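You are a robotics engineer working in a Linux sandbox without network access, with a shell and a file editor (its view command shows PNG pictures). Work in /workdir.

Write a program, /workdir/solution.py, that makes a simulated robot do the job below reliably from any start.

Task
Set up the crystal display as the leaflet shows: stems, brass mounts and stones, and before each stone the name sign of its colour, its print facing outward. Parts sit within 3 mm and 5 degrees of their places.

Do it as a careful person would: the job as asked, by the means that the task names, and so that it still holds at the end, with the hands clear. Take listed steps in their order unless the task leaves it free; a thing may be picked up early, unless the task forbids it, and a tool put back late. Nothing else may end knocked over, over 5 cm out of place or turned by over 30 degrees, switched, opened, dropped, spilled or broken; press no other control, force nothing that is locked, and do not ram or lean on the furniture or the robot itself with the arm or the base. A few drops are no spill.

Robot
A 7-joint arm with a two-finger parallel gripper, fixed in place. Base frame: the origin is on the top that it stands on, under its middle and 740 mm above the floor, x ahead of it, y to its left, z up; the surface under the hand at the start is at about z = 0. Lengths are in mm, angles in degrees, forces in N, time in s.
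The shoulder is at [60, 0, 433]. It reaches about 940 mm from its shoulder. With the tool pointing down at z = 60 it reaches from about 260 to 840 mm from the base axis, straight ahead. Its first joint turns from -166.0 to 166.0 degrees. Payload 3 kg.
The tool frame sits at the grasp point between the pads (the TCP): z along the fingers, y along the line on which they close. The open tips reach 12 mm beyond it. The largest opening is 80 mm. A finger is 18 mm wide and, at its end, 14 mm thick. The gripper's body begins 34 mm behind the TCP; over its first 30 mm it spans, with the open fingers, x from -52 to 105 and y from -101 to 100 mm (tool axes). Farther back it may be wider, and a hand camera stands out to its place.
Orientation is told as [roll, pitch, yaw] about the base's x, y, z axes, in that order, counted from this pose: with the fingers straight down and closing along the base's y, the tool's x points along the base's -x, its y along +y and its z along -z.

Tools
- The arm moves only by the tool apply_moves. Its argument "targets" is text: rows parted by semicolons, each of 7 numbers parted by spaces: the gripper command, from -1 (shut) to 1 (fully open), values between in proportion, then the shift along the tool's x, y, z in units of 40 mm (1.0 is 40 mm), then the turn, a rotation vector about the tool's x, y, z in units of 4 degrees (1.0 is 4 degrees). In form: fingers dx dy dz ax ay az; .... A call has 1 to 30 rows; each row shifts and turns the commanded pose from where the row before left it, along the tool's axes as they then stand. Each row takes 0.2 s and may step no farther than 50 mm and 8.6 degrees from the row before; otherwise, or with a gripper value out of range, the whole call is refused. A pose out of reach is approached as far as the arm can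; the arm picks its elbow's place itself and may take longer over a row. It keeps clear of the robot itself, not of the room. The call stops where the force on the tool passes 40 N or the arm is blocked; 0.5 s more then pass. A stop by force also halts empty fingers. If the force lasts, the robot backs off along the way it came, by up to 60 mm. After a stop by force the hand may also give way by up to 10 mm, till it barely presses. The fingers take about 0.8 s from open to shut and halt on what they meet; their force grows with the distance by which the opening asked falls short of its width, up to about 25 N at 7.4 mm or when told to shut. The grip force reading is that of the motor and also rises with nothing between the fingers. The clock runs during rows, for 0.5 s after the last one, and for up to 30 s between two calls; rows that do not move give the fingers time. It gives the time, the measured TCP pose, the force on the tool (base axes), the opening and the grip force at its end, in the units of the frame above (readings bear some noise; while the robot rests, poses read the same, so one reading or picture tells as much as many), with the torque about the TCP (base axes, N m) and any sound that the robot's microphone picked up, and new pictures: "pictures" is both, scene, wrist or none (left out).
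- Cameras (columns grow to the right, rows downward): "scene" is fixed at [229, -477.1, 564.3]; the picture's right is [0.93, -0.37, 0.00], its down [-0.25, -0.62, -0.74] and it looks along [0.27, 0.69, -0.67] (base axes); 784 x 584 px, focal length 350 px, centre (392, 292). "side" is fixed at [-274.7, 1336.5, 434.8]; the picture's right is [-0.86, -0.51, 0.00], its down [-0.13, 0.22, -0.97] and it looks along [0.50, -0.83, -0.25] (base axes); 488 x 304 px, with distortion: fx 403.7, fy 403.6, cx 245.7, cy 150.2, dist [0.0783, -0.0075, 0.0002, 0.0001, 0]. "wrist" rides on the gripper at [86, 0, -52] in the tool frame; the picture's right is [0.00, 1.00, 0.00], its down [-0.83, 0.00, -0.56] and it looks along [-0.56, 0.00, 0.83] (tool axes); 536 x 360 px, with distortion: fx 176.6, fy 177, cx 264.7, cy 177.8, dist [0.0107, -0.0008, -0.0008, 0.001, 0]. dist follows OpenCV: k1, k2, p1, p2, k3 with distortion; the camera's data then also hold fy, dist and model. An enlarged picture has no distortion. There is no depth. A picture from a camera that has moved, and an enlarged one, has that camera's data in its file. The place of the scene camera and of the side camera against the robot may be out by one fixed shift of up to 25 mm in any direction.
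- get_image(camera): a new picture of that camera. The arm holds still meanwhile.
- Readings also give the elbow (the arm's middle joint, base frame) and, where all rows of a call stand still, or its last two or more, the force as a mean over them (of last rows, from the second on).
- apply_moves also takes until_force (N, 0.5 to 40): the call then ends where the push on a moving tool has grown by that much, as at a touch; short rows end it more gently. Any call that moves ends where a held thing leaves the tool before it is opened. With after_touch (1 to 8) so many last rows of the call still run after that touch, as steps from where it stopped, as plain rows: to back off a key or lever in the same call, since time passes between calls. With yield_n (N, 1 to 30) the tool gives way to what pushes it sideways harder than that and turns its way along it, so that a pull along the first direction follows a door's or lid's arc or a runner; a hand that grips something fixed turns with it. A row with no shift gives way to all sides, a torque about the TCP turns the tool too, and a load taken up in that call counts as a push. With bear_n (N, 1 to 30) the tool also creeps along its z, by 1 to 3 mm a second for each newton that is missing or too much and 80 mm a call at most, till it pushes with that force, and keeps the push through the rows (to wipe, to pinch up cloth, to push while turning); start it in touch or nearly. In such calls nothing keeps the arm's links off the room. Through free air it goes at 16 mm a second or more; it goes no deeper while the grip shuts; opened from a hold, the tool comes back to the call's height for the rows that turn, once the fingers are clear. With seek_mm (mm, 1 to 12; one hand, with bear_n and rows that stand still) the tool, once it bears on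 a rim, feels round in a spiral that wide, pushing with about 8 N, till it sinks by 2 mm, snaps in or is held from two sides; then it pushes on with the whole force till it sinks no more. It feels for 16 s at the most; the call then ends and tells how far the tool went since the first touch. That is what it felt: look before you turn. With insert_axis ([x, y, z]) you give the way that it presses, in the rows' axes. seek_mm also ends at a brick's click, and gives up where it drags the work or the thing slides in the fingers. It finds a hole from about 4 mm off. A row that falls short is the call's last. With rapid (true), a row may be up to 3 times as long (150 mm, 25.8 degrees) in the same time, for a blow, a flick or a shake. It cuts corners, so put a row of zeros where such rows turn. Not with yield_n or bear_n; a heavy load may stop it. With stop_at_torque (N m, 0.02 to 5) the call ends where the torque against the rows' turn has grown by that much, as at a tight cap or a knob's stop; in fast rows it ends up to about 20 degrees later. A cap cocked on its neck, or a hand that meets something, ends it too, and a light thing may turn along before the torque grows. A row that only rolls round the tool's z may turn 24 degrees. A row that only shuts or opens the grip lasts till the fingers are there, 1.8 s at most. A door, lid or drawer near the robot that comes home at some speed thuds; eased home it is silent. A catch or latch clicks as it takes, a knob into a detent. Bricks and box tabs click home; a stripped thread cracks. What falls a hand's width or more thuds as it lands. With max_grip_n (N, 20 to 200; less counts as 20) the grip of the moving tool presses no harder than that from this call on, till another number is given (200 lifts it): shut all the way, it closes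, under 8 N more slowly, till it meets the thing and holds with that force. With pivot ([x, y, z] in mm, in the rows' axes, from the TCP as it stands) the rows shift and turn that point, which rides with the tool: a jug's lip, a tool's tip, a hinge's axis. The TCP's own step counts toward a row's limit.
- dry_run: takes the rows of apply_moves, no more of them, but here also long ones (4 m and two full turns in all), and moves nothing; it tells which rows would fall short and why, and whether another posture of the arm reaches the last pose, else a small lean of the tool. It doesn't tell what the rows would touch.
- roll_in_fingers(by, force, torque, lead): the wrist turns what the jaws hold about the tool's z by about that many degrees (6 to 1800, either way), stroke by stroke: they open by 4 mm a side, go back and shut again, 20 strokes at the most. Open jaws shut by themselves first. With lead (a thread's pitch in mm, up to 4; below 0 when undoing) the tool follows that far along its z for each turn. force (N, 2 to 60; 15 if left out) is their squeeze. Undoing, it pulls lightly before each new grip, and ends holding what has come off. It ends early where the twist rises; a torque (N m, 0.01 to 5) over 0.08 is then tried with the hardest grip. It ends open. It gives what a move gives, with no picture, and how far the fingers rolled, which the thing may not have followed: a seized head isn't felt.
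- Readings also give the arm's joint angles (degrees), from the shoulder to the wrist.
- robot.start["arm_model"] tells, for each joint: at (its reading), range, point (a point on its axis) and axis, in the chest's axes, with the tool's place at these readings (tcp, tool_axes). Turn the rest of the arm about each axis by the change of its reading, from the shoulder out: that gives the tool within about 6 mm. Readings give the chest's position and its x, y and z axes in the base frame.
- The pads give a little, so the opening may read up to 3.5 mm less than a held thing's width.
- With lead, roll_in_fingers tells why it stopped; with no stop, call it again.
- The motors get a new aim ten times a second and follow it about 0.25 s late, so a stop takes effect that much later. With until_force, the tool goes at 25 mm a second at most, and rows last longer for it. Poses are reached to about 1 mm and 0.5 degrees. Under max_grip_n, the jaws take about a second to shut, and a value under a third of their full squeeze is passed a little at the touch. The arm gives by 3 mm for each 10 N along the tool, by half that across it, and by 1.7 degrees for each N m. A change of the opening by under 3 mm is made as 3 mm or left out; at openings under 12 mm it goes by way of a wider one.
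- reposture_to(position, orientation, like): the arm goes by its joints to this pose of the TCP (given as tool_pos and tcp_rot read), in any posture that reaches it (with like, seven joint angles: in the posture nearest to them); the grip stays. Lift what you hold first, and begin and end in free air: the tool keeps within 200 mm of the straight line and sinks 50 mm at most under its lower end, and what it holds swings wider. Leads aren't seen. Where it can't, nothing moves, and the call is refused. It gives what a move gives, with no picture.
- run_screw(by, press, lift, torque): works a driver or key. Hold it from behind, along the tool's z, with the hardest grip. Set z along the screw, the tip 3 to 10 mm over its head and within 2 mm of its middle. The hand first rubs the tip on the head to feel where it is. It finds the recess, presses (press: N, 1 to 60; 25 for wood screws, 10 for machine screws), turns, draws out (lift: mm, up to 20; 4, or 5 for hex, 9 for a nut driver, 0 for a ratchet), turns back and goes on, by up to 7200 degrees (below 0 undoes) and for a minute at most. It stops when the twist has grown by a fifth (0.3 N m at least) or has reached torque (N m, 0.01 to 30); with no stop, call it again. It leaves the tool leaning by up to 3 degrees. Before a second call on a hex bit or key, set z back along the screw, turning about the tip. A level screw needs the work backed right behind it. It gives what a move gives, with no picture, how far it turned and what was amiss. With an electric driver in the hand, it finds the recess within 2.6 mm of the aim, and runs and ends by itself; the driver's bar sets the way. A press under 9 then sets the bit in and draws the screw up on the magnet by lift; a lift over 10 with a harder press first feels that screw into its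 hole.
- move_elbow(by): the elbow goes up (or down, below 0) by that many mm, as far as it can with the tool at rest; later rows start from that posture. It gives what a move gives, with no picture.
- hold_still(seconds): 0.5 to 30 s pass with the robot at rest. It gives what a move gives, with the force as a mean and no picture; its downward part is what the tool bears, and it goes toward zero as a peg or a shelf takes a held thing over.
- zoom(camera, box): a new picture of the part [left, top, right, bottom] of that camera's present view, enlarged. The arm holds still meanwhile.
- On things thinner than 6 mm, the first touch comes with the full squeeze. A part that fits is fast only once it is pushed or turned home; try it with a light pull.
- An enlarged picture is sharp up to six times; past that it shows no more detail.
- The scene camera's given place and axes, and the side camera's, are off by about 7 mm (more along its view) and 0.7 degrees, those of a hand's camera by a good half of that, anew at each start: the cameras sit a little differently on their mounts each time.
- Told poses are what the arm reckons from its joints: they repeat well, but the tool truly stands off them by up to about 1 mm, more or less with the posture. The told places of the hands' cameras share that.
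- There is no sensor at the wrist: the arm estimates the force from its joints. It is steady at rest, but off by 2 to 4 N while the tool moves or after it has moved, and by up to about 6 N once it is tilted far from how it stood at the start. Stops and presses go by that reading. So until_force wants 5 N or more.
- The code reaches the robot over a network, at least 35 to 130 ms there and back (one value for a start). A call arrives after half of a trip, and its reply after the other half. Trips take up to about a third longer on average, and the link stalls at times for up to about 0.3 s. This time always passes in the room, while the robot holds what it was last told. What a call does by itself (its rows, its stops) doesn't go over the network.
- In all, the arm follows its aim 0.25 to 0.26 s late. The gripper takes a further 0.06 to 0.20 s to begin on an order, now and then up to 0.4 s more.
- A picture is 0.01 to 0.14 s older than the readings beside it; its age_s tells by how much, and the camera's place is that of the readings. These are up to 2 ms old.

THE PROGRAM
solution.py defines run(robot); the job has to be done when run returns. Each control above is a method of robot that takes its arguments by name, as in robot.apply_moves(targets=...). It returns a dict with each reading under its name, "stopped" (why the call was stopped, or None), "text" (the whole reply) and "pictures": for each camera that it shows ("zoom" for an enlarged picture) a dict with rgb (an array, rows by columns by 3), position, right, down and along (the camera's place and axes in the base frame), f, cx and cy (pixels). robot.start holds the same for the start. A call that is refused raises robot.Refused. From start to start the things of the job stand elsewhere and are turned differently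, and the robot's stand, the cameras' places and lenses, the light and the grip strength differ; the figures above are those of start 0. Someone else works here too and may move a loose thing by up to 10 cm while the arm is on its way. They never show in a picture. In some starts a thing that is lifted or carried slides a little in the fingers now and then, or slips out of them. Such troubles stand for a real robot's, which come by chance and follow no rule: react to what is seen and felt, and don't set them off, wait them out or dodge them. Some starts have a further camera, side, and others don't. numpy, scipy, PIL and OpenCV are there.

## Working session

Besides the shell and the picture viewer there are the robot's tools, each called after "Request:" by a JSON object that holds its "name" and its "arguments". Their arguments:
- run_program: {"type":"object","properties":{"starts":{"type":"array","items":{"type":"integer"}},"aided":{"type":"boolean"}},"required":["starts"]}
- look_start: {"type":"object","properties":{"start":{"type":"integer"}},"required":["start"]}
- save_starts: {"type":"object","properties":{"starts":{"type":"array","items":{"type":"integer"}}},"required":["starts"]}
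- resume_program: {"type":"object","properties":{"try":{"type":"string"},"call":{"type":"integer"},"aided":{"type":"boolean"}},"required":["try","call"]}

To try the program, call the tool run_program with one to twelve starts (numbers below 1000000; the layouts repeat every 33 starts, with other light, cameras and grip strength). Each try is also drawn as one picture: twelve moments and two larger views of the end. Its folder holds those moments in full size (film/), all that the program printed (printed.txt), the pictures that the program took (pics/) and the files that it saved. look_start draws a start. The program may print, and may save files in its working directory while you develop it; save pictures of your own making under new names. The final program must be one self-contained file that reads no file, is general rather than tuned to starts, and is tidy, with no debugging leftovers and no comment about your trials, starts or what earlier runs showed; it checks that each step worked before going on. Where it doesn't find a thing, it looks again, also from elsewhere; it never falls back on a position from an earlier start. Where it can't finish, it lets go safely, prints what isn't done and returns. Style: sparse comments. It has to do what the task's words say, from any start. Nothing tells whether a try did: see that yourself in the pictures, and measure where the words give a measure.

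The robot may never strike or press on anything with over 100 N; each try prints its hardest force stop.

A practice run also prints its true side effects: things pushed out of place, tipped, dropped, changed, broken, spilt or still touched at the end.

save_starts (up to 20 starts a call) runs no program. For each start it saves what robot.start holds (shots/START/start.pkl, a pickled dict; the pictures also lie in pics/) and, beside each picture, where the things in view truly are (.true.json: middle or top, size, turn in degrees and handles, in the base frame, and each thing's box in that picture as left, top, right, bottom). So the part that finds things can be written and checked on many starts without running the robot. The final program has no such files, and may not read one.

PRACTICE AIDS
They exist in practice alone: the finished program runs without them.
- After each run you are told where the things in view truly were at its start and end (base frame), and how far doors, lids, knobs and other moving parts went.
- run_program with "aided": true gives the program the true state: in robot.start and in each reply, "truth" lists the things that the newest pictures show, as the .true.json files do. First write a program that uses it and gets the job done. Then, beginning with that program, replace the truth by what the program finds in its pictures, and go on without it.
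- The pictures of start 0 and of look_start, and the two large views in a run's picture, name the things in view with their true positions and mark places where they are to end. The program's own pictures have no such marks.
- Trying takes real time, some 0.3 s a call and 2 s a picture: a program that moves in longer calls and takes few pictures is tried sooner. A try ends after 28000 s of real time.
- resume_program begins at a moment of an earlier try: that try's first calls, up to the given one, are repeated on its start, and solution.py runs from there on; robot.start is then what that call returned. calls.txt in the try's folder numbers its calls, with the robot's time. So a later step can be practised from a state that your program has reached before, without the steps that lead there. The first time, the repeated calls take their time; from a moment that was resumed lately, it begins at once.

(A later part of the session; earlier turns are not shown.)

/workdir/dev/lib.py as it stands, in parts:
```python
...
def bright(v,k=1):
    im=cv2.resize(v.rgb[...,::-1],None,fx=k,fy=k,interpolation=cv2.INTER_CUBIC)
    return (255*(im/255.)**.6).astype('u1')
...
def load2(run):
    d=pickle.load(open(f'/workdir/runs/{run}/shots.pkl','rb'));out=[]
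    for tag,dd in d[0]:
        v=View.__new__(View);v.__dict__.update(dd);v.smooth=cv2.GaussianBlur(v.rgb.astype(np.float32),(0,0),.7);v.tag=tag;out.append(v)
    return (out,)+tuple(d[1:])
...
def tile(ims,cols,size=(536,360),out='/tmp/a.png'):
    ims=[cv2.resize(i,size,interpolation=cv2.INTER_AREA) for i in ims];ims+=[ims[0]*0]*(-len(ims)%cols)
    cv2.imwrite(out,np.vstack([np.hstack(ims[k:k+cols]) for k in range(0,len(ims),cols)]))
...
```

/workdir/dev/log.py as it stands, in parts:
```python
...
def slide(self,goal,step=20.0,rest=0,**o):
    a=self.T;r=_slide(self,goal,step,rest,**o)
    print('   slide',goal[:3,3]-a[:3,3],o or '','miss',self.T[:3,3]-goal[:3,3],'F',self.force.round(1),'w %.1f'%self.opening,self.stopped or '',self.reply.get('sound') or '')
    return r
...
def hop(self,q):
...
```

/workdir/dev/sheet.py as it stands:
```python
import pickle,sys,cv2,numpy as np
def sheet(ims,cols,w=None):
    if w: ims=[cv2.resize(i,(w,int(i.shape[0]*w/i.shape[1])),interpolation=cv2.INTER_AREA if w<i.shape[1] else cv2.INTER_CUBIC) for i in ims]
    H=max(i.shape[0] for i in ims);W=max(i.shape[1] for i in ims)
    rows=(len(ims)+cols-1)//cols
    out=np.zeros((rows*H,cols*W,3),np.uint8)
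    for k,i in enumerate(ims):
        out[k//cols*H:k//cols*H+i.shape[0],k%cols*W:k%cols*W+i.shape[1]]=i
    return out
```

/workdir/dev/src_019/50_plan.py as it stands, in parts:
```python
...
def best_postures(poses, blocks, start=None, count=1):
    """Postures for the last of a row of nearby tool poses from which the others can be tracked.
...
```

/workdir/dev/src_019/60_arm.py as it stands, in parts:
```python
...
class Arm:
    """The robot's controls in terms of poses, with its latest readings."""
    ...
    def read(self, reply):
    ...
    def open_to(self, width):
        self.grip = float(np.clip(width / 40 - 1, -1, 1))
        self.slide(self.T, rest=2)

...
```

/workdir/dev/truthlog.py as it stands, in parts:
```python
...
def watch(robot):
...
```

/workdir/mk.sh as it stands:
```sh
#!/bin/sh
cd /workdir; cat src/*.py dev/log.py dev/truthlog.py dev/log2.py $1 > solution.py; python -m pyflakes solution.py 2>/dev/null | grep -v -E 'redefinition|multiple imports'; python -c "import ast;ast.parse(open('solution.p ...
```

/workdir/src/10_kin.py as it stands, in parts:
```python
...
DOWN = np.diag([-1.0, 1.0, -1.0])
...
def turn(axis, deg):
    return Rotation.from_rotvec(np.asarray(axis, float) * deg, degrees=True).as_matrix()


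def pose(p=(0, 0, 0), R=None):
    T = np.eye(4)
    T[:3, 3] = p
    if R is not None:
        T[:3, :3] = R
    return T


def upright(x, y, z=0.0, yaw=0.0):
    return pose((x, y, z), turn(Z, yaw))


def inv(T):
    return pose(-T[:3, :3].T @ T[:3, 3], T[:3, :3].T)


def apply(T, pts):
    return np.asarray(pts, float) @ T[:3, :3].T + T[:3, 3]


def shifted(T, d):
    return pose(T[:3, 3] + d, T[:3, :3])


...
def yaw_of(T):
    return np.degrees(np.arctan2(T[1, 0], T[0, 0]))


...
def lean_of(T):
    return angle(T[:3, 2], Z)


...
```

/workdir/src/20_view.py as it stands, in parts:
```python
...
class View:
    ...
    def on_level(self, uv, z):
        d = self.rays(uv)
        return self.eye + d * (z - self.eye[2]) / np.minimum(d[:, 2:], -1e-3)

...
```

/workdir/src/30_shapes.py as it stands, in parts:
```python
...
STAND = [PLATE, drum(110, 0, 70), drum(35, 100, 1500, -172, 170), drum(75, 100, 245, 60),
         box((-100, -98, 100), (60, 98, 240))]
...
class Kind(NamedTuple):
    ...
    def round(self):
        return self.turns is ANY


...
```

```bash
cd /workdir && awk '$2>1920 && $2<1932' runs/020_start47/calls.txt; cat > dev/t33.py <<'E'
from lib import *
V,err,sc,F,I=load2('020_start47')
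for k,(ns,spot,kind,snap,r,tr) in enumerate(I):
    if ns[0] in (329,335): 
        print(k,ns,spot,kind,tr)
        for T in snap['things']: print(T[:3,3],yaw_of(T))
        for p in snap['parts']: print(p[:3],p[3][:3,3].round(),round(lean_of(p[3])),round(yaw_of(p[3])))
        print(snap['table'][:3,3],yaw_of(snap['table']))
        break
E
python3 dev/t33.py; sed -n 1,200p src/40_fit.py
```

```text
1066 1920.3 s apply_moves
1067 1922.9 s apply_moves
1068 1924.6 s reposture_to
1069 1925.8 s apply_moves
1070 1927.7 s reposture_to
1071 1927.8 s get_image
1072 1931.2 s reposture_to
48 [329, 330, 331] [116.8   86.01  12.17] ('sign', np.float64(34.0), None) {'name': 'green name sign', 'centre': [245.0, -141.0, 2.0], 'size': [50.0, 4.0, 34.0], 'yaw': -85.0, 'tilt': 90, 'foot_top_z': [0.0, 4.0]}
[ 522.34 -169.02    0.  ] -45.75373057604321
[389.15  -6.75  -0.14] -44.962992262989836
[731.86 138.3    0.31] -48.43978113761026
[ 186.14 -181.96   -0.93] -73.00779871322655
('stem', np.float64(60.0), None) [ 314. -108.   14.] 0 -45
('stem', np.float64(90.0), None) [693. 105.  12.] 0 -48
('sign', np.float64(34.0), 'purple') [453. 105.  23.] 0 -45
('stone', np.float64(66.0), 'purple') [ 114. -459.    0.] 0 27
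('stone', np.float64(70.0), 'blue') [ 383. -489.    0.] 0 -3
('stone', np.float64(57.7), 'green') [ 309. -296.    0.] 0 4
('stone', np.float64(43.6), 'pink') [ 344. -372.    0.] 0 1
('mount', np.float64(26.2), None) [277. 303.   0.] 0 1
('mount', np.float64(26.2), None) [558.   5.   0.] 0 0
('mount', np.float64(26.2), None) [862. 132.   0.] 0 -3
('mount', np.float64(26.2), None) [618. 166.   0.] 0 -2
('mount', np.float64(26.2), None) [423. 283.   0.] 0 -1
('sign', np.float64(34.0), 'green') [ 498. -409.    2.] 90 -46
('stone', np.float64(52.0), 'yellow') [  92. -298.    0.] 0 26
('sign', np.float64(34.0), 'yellow') [ 220. -169.   23.] 100 -71
('sign', np.float64(34.0), 'blue') [ 228. -143.    2.] 90 -64
('stem', np.float64(60.0), None) [450. -31.   5.] 90 -104
('stem', np.float64(120.0), None) [657.  71.  12.] 0 -48
('stem', np.float64(90.0), None) [614.  45.   0.] 0 95
[393.4  -15.37   0.  ] -45.0895334149047


# ---------------------------------------------------------------- fitting shapes to edges

FREE = np.eye(6)


class Edges:
    """The visible edges of a shape in one view."""

    def __init__(self, shape, T, view, blocks=()):
        eye = apply(inv(T), view.eye)
        spacing = max(shape.radius / 40, 4 * np.linalg.norm(eye - shape.middle) / view.focal[0])
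        own, way, weight = shape.outline(eye, spacing)
        pts = apply(T, own)
        keep = view.sees(pts, blocks) & (pts[:, 2] > -5)
        self.view, self.own, self.weight, pts = view, own[keep], weight[keep], pts[keep]
        self.whole = weight.sum()
        self.uv = view.project(pts)
        self.along = unit(view.project(apply(T, self.own + 0.05 * way[keep])) - self.uv)
        self.normal = self.along[:, ::-1] * [1, -1]
        slope = np.stack([((view.project(pts + 0.05 * T[:3, k]) - self.uv) * self.normal).sum(1) / 0.05
                          for k in range(3)], 1)
        self.jacobian = np.c_[slope, np.radians(np.cross(self.own, slope))]

    def contrast(self, step, count):
        """Edge strength across each edge point, at steps from -count to count."""
        across = np.arange(-count - 1, count + 2)[:, None] * step * self.normal[:, None] + self.uv[:, None]
        colour = sum(self.view.sample(across + t * self.along[:, None]) for t in (-1.5, 0, 1.5)) / 3
        level = ndimage.uniform_filter1d(np.linalg.norm(colour, axis=-1), 11, mode='nearest')
        return np.linalg.norm(colour[:, 2:] - colour[:, :-2], axis=-1) / (level[:, 1:-1] + 40)

    def offsets(self, reach):
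        """Offset in pixels to the best edge within reach, and its strength from 0 to 1."""
        count = int(np.ceil(reach)) + 1
        g = self.contrast(1.0, count)
        mid = g[:, 1:-1]
        peaks = np.where((mid >= g[:, :-2]) & (mid > g[:, 2:]), strength(mid), 0)
        k = (peaks * np.exp(-0.5 * (np.arange(1 - count, count) / reach) ** 2)).argmax(1)
        i = np.arange(len(g))
        a, b, c = g[i, k], g[i, k + 1], g[i, k + 2]
        return k + 1 - count + np.clip(0.5 * (a - c) / np.minimum(a - 2 * b + c, -1e-6), -0.5, 0.5), peaks[i, k]


def strength(contrast):
    return contrast ** 2 / (contrast ** 2 + 0.07 ** 2)


class Fit(NamedTuple):
    T: np.ndarray
    score: float
    seen: float
    length: float = 0.0


def edges_in(shape, T, views, blocks, lengthwise):
    edges = [e for e in (Edges(shape, T, v, blocks) for v in views) if len(e.uv) > 3]
    for e in edges if lengthwise else ():
        telling = abs(e.jacobian[:, 2]) + 0.01
        e.weight = e.weight * (0.5 + 0.5 * telling / np.average(telling, weights=e.weight))
    return edges


def search(edges, ways, spread, rng):
    """The step within the spread that lays the most edge points on edges."""
    tables, slopes = [], []
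    for e in edges:
        J = e.jacobian @ ways.T
        step = max(1.0, np.linalg.norm(J * spread, axis=1).max() * 1.3 / 24)
        table = ndimage.gaussian_filter1d(strength(e.contrast(step, 24)), 0.7)
        tables.append((table - 0.5 * table.mean(1, keepdims=True)) * e.weight[:, None])
        slopes.append(J / step)
    every = max(1, sum(map(len, tables)) // 350)
    table, J = np.concatenate(tables)[::every], np.concatenate(slopes)[::every]
    table = table / np.concatenate([e.weight for e in edges])[::every].sum()
    steps = np.r_[np.zeros((1, len(spread))), rng.uniform(-1, 1, (400 * len(spread), len(spread)))]
    for k in range(5):
        at = np.clip(np.rint(steps * spread @ J.T).astype(int) + 24, 0, 48)
        score = table[np.arange(len(table)), at].sum(1) - 0.02 * (steps ** 2).mean(1)
        best = steps[np.argsort(-score)[:max(3, 24 >> k)]]
        near = np.repeat(best, 360 // len(best), 0)
        steps = np.r_[best, np.clip(near + rng.normal(0, 0.2 * 0.55 ** k, near.shape), -1.1, 1.1)]
    return best[0] * spread


def fit(shape, T, views, ways, spread, blocks=(), trust=None, lengthwise=False):
    """Moves a shape along the given twists, by up to about the spread, onto the edges in the views.

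    With lengthwise, the few edges that tell where it is along its own axis count as much as the rest."""
    ways, spread = np.array(ways, float), np.array(spread, float)
    stiff = 1 / np.array(spread if trust is None else trust, float) ** 2
    rng, total = np.random.default_rng(0), np.zeros(len(spread))
    for scale in (1, 0.3, 0.1):
        edges = edges_in(shape, T, views, blocks, lengthwise)
        if not edges or max(abs(e.jacobian @ ways.T * spread * scale).max() for e in edges) < 2.5:
            break
        step = search(edges, ways, spread * scale, rng)
        T, total = T @ twist(step @ ways), total + step
    for reach in (3.0, 2.0, 1.5, 1.5):
        edges = edges_in(shape, T, views, blocks, lengthwise)
        if not edges:
            return Fit(T, 0.0, 0.0)
        J = np.concatenate([e.jacobian for e in edges]) @ ways.T
        weight = np.concatenate([e.weight for e in edges])
        off, sure = np.concatenate([e.offsets(reach) for e in edges], 1)
        step = np.zeros(len(spread))
        for _ in range(3):
            w = weight / weight.mean() * sure / (1 + ((off - J @ step) / (0.4 * reach)) ** 2) / 4
            step = np.linalg.solve(J.T * w @ J + np.diag(stiff), J.T * w @ off - stiff * total)
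        T, total = T @ twist(step @ ways), total + step
    score = weight @ (sure * np.exp(-0.5 * ((off - J @ step) / 1.2) ** 2)) / weight.sum()
    return Fit(T, score, weight.sum() / np.mean([e.whole for e in edges]), weight.sum())


def calibrate(views, poses, error, blocks):
    """The camera's error on its mount and the base's pose, from views in which the base was fitted."""
    terms = []
    for view, T in zip(views, poses):
        e = Edges(BASE, T, view, blocks)
        off, sure = e.offsets(1.5)
        terms.append((e, e.uv + off[:, None] * e.normal, np.sqrt(sure * e.weight / e.weight.mean())))
    start = upright(*poses[0][:2, 3], 0, yaw_of(poses[0]))

    def residuals(v):
        out = [v[:3] / 6, v[3:6] / 0.8, v[9:] / 0.4]
        for (e, uv, w), slack in zip(terms, v[9:].reshape(-1, 3)):
            pts = apply(start @ upright(*v[6:8], 0, v[8]), e.own) + slack
            miss = ((e.view.mount(twist(v[:6])).project(pts) - uv) * e.normal).sum(1)
            out.append(0.4 * w * np.arctan(miss))
        return np.concatenate(out)

    v = np.r_[error[:3, 3], rotvec(error[:3, :3]), np.zeros(3), np.ravel([T[:3, 3] - start[:3, 3] for T in poses])]
    v = optimize.least_squares(residuals, v, method='lm', max_nfev=3000).x
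    return twist(v[:6]), start @ upright(*v[6:8], 0, v[8])
```

```bash
cd /workdir && cat > dev/e11.py <<'E'

def run(robot):
    watch(robot);arm=Arm(robot);B=upright(389.15,-6.75,0,-44.96)
    def tool(x,y,z,yaw,tilt=0): return B@pose((x,y,z),turn(Z,yaw)@turn(Y,tilt)@DOWN)
    def go(T):
        arm.slide(shifted(arm.T,(260-arm.T[2,3])*Z))
        q=best_postures([shifted(T,(260-T[2,3])*Z)],STAND,arm.q)[0][1][0]
        for k in np.linspace(arm.q,q,4)[1:]: arm.hop(k)
        arm.slide(T,until_force=10)
    def see(name):
        r=robot.get_image(camera='wrist');print('SEE',[(apply(inv(B),t['centre']).round(1),t['yaw'],t['tilt']) for t in r['truth'] if name in t['name']],apply(inv(B),arm.T[:3,3]))
    arm.open_to(0)
    go(tool(164,-98,30,0));see('pink name')
    arm.slide(tool(164,-98,8,0),step=1.5,until_force=6);see('pink name')
    arm.slide(shifted(arm.T,B[:3,:3]@[-10,-40,0]),step=4);see('pink name')
    arm.slide(shifted(arm.T,-1.5*Z))
    arm.slide(shifted(arm.T,B[:3,:3]@[-10,-40,0]),step=4,bear_n=6);see('pink name')
    arm.slide(shifted(arm.T,20*Z));see('pink name')
    arm.slide(shifted(arm.T,turn(Z,0)@B[:3,:3]@[0,0,30]))
    go(tool(66,44,60,180));see('short')
    arm.slide(tool(66,44,14,180),step=2,until_force=7);see('short')
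    for k in range(3):
        arm.slide(shifted(arm.T,B[:3,:3]@[10,-14,0]),step=4,until_force=12);see('short')
    arm.slide(shifted(arm.T,120*Z));see('short')
    print('\n'*3000)
E
./mk.sh dev/e11.py
```

```text
(no output)
```

Request:
{"name": "resume_program", "arguments": {"try": "020_start47", "call": 1071, "aided": true}}

```text
start 47: the program ran to its end; ended at 1985 s after 33 calls; force stops 0; side effects: none; picture: runs/021_start47/film.png
truly, at the start (base frame, mm): short brass stem middle [695.0, 106.0, 42.0], turned -139.0 degrees; brass mount middle [558.0, 5.0, 13.0], turned -1.0 degrees; purple amethyst stone middle [114.0, -460.0, 33.0], turned 118.0 degrees; purple name sign middle [186.0, -182.0, 28.0], turned -163.0 degrees; medium brass stem middle [770.0, 172.0, 57.0], turned -139.0 degrees; brass mount middle [423.0, 284.0, 13.0], turned -127.0 degrees; pink rose quartz stone middle [344.0, -373.0, 22.0], turned 20.0 degrees; pink name sign middle [209.0, -258.0, 28.0], turned -163.0 degrees; long brass stem middle [807.0, 205.0, 72.0], turned -139.0 degrees; brass mount middle [617.0, 167.0, 13.0], turned -62.0 degrees; green malachite stone middle [309.0, -297.0, 29.0], turned 14.0 degrees; green name sign middle [163.0, -105.0, 28.0], turned -163.0 degrees; medium brass stem middle [657.0, 72.0, 57.0], turned -139.0 degrees; brass mount middle [463.0, -110.0, 13.0], turned 113.0 degrees; blue lapis stone middle [383.0, -490.0, 35.0], turned 87.0 degrees; blue name sign middle [198.0, -220.0, 28.0], turned -163.0 degrees
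truly, at the end (base frame, mm): short brass stem middle [423.0, -61.0, 5.0], turned -50.0 degrees; brass mount middle [558.0, 5.0, 13.0], turned -1.0 degrees; purple amethyst stone middle [114.0, -460.0, 33.0], turned 118.0 degrees; purple name sign middle [453.0, 104.0, 40.0], turned -135.0 degrees; medium brass stem middle [693.0, 106.0, 57.0], turned 42.0 degrees; brass mount middle [423.0, 284.0, 13.0], turned -127.0 degrees; pink rose quartz stone middle [344.0, -373.0, 22.0], turned 20.0 degrees; pink name sign middle [435.0, -192.0, 2.0], turned -37.0 degrees; long brass stem middle [657.0, 72.0, 72.0], turned 52.0 degrees; brass mount middle [617.0, 167.0, 13.0], turned -62.0 degrees; green malachite stone middle [309.0, -297.0, 29.0], turned 15.0 degrees; green name sign middle [245.0, -141.0, 2.0], turned -85.0 degrees; medium brass stem middle [614.0, 45.0, 45.0], turned -36.0 degrees; brass mount middle [277.0, 303.0, 13.0], turned -171.0 degrees; blue lapis stone middle [383.0, -490.0, 35.0], turned 87.0 degrees; blue name sign middle [203.0, -234.0, 37.0], turned -163.0 degrees
```

```bash
cd /workdir && grep -v '^$' runs/021_start47/printed.txt | cut -c1-190 | tail -42
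```

```text
      truth brass mount [423. 284.  13.] yaw -127.0 tilt 0
      truth brass mount [617. 167.  13.] yaw -62.0 tilt 0
      truth medium brass stem [614.  45.  45.] yaw -36.0 tilt 0
      truth brass mount [277. 303.  13.] yaw -171.0 tilt 0
   slide [0. 0. 0.]  miss [ 0.  -0.1  0. ] F [-0.1 -1.9 -1.3] w 0.0  
   slide [ 0.   0.  39.2]  miss [-0.5  0.   0.7] F [ 1.5 -1.6 -1. ] w 0.0  
   slide [   0.55    0.22 -229.4 ] {'until_force': 10} miss [-0.85 -0.32  0.2 ] F [ 1.5 -1.   2.6] w 0.0  
SEE [(array([164.1, -98. ,   2. ]), -37.0, 90)] [163.63 -98.83  30.2 ]
   slide [  0.85   0.32 -22.2 ] {'until_force': 6} miss [0.35 0.68 8.4 ] F [ 0.1 -0.1  0.8] w 0.0 stopped in row 12: the force on the tool changed by as much as was asked; the commanded pose
SEE [(array([164.1, -98. ,   2. ]), -37.0, 90)] [163.77 -97.27  16.4 ]
   slide [-35.34 -21.24   0.  ]  miss [-0.16  0.34 -0.2 ] F [ 1.4 -0.5  0. ] w 0.0  
SEE [(array([163.3, -98.7,   2. ]), -37.0, 90)] [ 153.42 -137.14   16.2 ]
   slide [ 0.   0.  -1.5]  miss [0.2 0.  0.2] F [ 0.6 -0.2  1.3] w 0.0  
      truth green malachite stone [ 297. -304.   32.] yaw 14.0 tilt 25
   slide [-35.34 -21.24   0.  ] {'bear_n': 6} miss [0.84 0.04 0.6 ] F [ 3.5  1.5 10.2] w 0.0  
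SEE [(array([163.3, -98.7,   2. ]), -37.0, 90)] [ 144.13 -176.38   15.5 ]
   slide [ 0.  0. 20.]  miss [-1.3 -0.2 -2.9] F [ 1.  -0.2  0.4] w 0.0  
SEE [(array([163.3, -98.7,   2. ]), -37.0, 90)] [ 143.35 -177.44   32.6 ]
   slide [ 0.  0. 30.]  miss [ 0.3  0.3 -0.3] F [ 1.4 -1.8 -0.4] w 0.0  
   slide [  0.    0.  197.7]  miss [-0.8 -1.5  0.6] F [ 1.  -1.4 -0.6] w 0.0  
   slide [  -0.16   -0.15 -199.6 ] {'until_force': 10} miss [ 0.36  0.35 -0.5 ] F [ 0.9 -0.6  1.9] w 0.0  
SEE [(array([60.2, -3.9,  5. ]), -45.0, 90)] [66.  44.5 59.5]
   slide [ -0.36  -0.35 -45.5 ] {'until_force': 7} miss [ 0.76  1.05 -0.1 ] F [ 1.2 -0.3  2.3] w 0.0  
SEE [(array([60.2, -3.9,  5. ]), -45.0, 90)] [65.79 45.28 13.9 ]
      truth short brass stem [424. -59.   5.] yaw -49.0 tilt 90
   slide [ -2.82 -16.97   0.  ] {'until_force': 12} miss [ 0.22 -0.63  0.  ] F [1.2 0.4 1.4] w 0.0  
SEE [(array([ 61.6, -12.3,   5. ]), -49.0, 90)] [76.39 30.99 13.9 ]
   slide [ -2.82 -16.97   0.  ] {'until_force': 12} miss [-0.68  0.17 -0.3 ] F [ 2.   0.1 -0.4] w 0.0  
SEE [(array([ 62.3, -14.5,   5. ]), -50.0, 90)] [85.78 16.63 13.6 ]
   slide [ -2.82 -16.97   0.  ] {'until_force': 12} miss [-0.38  0.57  0.  ] F [2.5 0.5 0.9] w 0.0  
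SEE [(array([ 62.3, -14.5,   5. ]), -50.0, 90)] [95.11  2.76 13.6 ]
   slide [  0.   0. 120.]  miss [ 0.9 -0.1  0.2] F [ 2.5  0.2 -0.1] w 0.0  
SEE [(array([ 62.3, -14.5,   5. ]), -50.0, 90)] [ 95.82   3.33 133.8 ]
```

```bash
cd /workdir && python3 - <<'E'
s=open('dev/e11.py').read()
a=s.index("    go(tool(164");b=s.index("    print('\\n'*3000)")
s=s[:a]+'''    go(tool(164,-98,30,0));see('pink name')
    arm.slide(tool(164,-98,8,0),step=1.5,until_force=6);see('pink name')
    arm.slide(arm.T,rest=6,bear_n=6);see('pink name')
    arm.slide(shifted(arm.T,B[:3,:3]@[0,30,0]),step=3,bear_n=6);see('pink name')
    arm.slide(shifted(arm.T,B[:3,:3]@[-20,20,0]),step=3,bear_n=10);see('pink name')
    arm.slide(shifted(arm.T,40*Z));see('pink name')
    go(tool(65.5,14,60,180));see('short')
    arm.slide(tool(65.5,14,14,180),step=1.5,until_force=6);see('short')
    arm.slide(arm.T,rest=6,bear_n=6);see('short')
    arm.slide(shifted(arm.T,B[:3,:3]@[0,25,0]),step=3,bear_n=6);see('short')
    arm.slide(shifted(arm.T,B[:3,:3]@[3,25,0]),step=3,bear_n=6);see('short')
    arm.slide(shifted(arm.T,B[:3,:3]@[12,0,0]),step=2,bear_n=6);see('short')
    arm.slide(shifted(arm.T,120*Z));see('short')
'''+s[b:]
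open('dev/e11.py','w').write(s)
E
./mk.sh dev/e11.py
```

```text
(no output)
```

Request:
{"name": "resume_program", "arguments": {"try": "020_start47", "call": 1071, "aided": true}}

```text
start 47: the program ran to its end; ended at 1991 s after 35 calls; force stops 0; side effects: none; picture: runs/022_start47/film.png
truly, at the start (base frame, mm): short brass stem middle [695.0, 106.0, 42.0], turned -139.0 degrees; brass mount middle [558.0, 5.0, 13.0], turned -1.0 degrees; purple amethyst stone middle [114.0, -460.0, 33.0], turned 118.0 degrees; purple name sign middle [186.0, -182.0, 28.0], turned -163.0 degrees; medium brass stem middle [770.0, 172.0, 57.0], turned -139.0 degrees; brass mount middle [423.0, 284.0, 13.0], turned -127.0 degrees; pink rose quartz stone middle [344.0, -373.0, 22.0], turned 20.0 degrees; pink name sign middle [209.0, -258.0, 28.0], turned -163.0 degrees; long brass stem middle [807.0, 205.0, 72.0], turned -139.0 degrees; brass mount middle [617.0, 167.0, 13.0], turned -62.0 degrees; green malachite stone middle [309.0, -297.0, 29.0], turned 14.0 degrees; green name sign middle [163.0, -105.0, 28.0], turned -163.0 degrees; medium brass stem middle [657.0, 72.0, 57.0], turned -139.0 degrees; brass mount middle [463.0, -110.0, 13.0], turned 113.0 degrees; blue lapis stone middle [383.0, -490.0, 35.0], turned 87.0 degrees; blue name sign middle [198.0, -220.0, 28.0], turned -163.0 degrees
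truly, at the end (base frame, mm): short brass stem middle [468.0, -24.0, 5.0], turned -45.0 degrees; brass mount middle [558.0, 5.0, 13.0], turned -1.0 degrees; purple amethyst stone middle [114.0, -460.0, 33.0], turned 118.0 degrees; purple name sign middle [453.0, 104.0, 40.0], turned -135.0 degrees; medium brass stem middle [693.0, 106.0, 57.0], turned 42.0 degrees; brass mount middle [423.0, 284.0, 13.0], turned -127.0 degrees; pink rose quartz stone middle [344.0, -373.0, 22.0], turned 20.0 degrees; pink name sign middle [457.0, -144.0, 2.0], turned -37.0 degrees; long brass stem middle [657.0, 72.0, 72.0], turned 52.0 degrees; brass mount middle [617.0, 167.0, 13.0], turned -62.0 degrees; green malachite stone middle [309.0, -297.0, 29.0], turned 14.0 degrees; green name sign middle [245.0, -141.0, 2.0], turned -85.0 degrees; medium brass stem middle [614.0, 45.0, 45.0], turned -36.0 degrees; brass mount middle [277.0, 303.0, 13.0], turned -171.0 degrees; blue lapis stone middle [383.0, -490.0, 35.0], turned 87.0 degrees; blue name sign middle [203.0, -234.0, 37.0], turned -163.0 degrees
```

```bash
cd /workdir && grep -v '^$' runs/022_start47/printed.txt | grep -v '^      truth' | cut -c1-130 | tail -30
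```

```text
   slide [0. 0. 0.]  miss [ 0.  -0.1  0. ] F [ 0.  -1.9 -1.5] w 0.0  
   slide [ 0.   0.  39.3]  miss [0.3 0.  1. ] F [ 1.2 -1.6 -0.9] w 0.0  
   slide [  -0.25    0.32 -229.9 ] {'until_force': 10} miss [ 0.25 -0.52 -0.5 ] F [ 1.1 -1.1  3. ] w 0.0  
SEE [(array([164.1, -98. ,   2. ]), -37.0, 90)] [164.55 -98.19  29.5 ]
   slide [ -0.25   0.52 -21.5 ] {'until_force': 6} miss [ 0.45 -0.52  8.2 ] F [ 0.8 -0.3  1.7] w 0.0 stopped in row 11: the force 
SEE [(array([164.1, -98. ,   2. ]), -37.0, 90)] [164.69 -98.05  16.2 ]
   slide [0. 0. 0.] {'bear_n': 6} miss [ 0.   0.  -0.1] F [0.  0.1 5.1] w 0.0  
SEE [(array([164.1, -98. ,   2. ]), -37.0, 90)] [164.69 -98.05  16.1 ]
   slide [21.2  21.23  0.  ] {'bear_n': 6} miss [-0.3  -1.63  0.1 ] F [-0.8 -3.1  7.3] w 0.0  
SEE [(array([164.8, -70.4,   2. ]), -37.0, 90)] [165.63 -69.41  16.2 ]
   slide [-0.02 28.28  0.  ] {'bear_n': 10} miss [1.22 0.22 0.  ] F [ 1.9 -4.2  9.1] w 0.0  
SEE [(array([146.4, -49.2,   2. ]), -37.0, 90)] [146.34 -48.4   16.2 ]
   slide [ 0.  0. 40.]  miss [-2.   1.5 -3.8] F [ 1.  -2.  -0.2] w 0.0  
SEE [(array([145. , -49.2,   2. ]), -37.0, 90)] [143.86 -48.75  52.4 ]
   slide [  0.    0.  207.6]  miss [-0.8 -0.1  0.7] F [0.5 0.6 0.2] w 0.0  
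   slide [  -0.11    0.27 -200.  ] {'until_force': 10} miss [-0.59  1.03 -0.3 ] F [ 0.7 -0.9  1.4] w 0.0  
SEE [(array([60.2, -3.9,  5. ]), -45.0, 90)] [64.36 14.31 59.7 ]
   slide [  0.59  -1.03 -45.7 ] {'until_force': 6} miss [-0.59  0.93  8.  ] F [1.1 0.1 2.4] w 0.0 stopped in row 27: the force on 
SEE [(array([60.2, -3.9,  5. ]), -45.0, 90)] [64.43 14.24 22.  ]
   slide [0. 0. 0.] {'bear_n': 6} miss [ 0.1 -0.1 -0.1] F [0.2 0.2 5.7] w 0.0  
SEE [(array([60.2, -3.9,  5. ]), -45.0, 90)] [64.57 14.24 21.9 ]
   slide [17.67 17.69  0.  ] {'bear_n': 6} miss [-0.37 -0.29 -0.2 ] F [-0.7 -3.5  6.6] w 0.0  
SEE [(array([60.2, 18.8,  5. ]), -45.0, 90)] [64.52 38.78 21.7 ]
   slide [19.79 15.57  0.  ] {'bear_n': 6} miss [-0.59  1.13  0.2 ] F [-1.6 -3.4  5.6] w 0.0  
SEE [(array([61.6, 42.8,  5. ]), -45.0, 90)] [66.3  64.16 21.9 ]
   slide [ 8.49 -8.48  0.  ] {'bear_n': 6} miss [ 1.01 -0.02 -0.2 ] F [ 0.5 -1.9  6.3] w 0.0  
SEE [(array([68. , 43.5,  5. ]), -45.0, 90)] [79.03 64.86 21.7 ]
   slide [  0.   0. 120.]  miss [ 0.2  0.3 -1.7] F [ 1.3 -0.1 -0.7] w 0.0  
SEE [(array([68. , 43.5,  5. ]), -45.0, 90)] [ 78.96  65.21 140.  ]
```

```bash
cd /workdir
cat > dev/t34.py <<'E'
from lib import *
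V,err,sc,F,I=load2('020_start47')
L=sc['things'][0]
for n,uv in ((46,(207,207)),(47,(286,110)),(48,(206,182))):
    print(apply(inv(L),V[n].on_level([uv],3)))
ims=[]
for run,ns in (('020_start35',(137,138,139,140,141,142)),('020_start44',(140,141,142))):
    V=load2(run)[0];ims+=[bright(V[n]) for n in ns]
tile(ims,3,(402,270))
E
python3 dev/t34.py
```

```text
[[ 190.17 -209.86    3.  ]]
[[ 188.93 -209.67    3.  ]]
[[ 190.44 -210.41    3.  ]]
```

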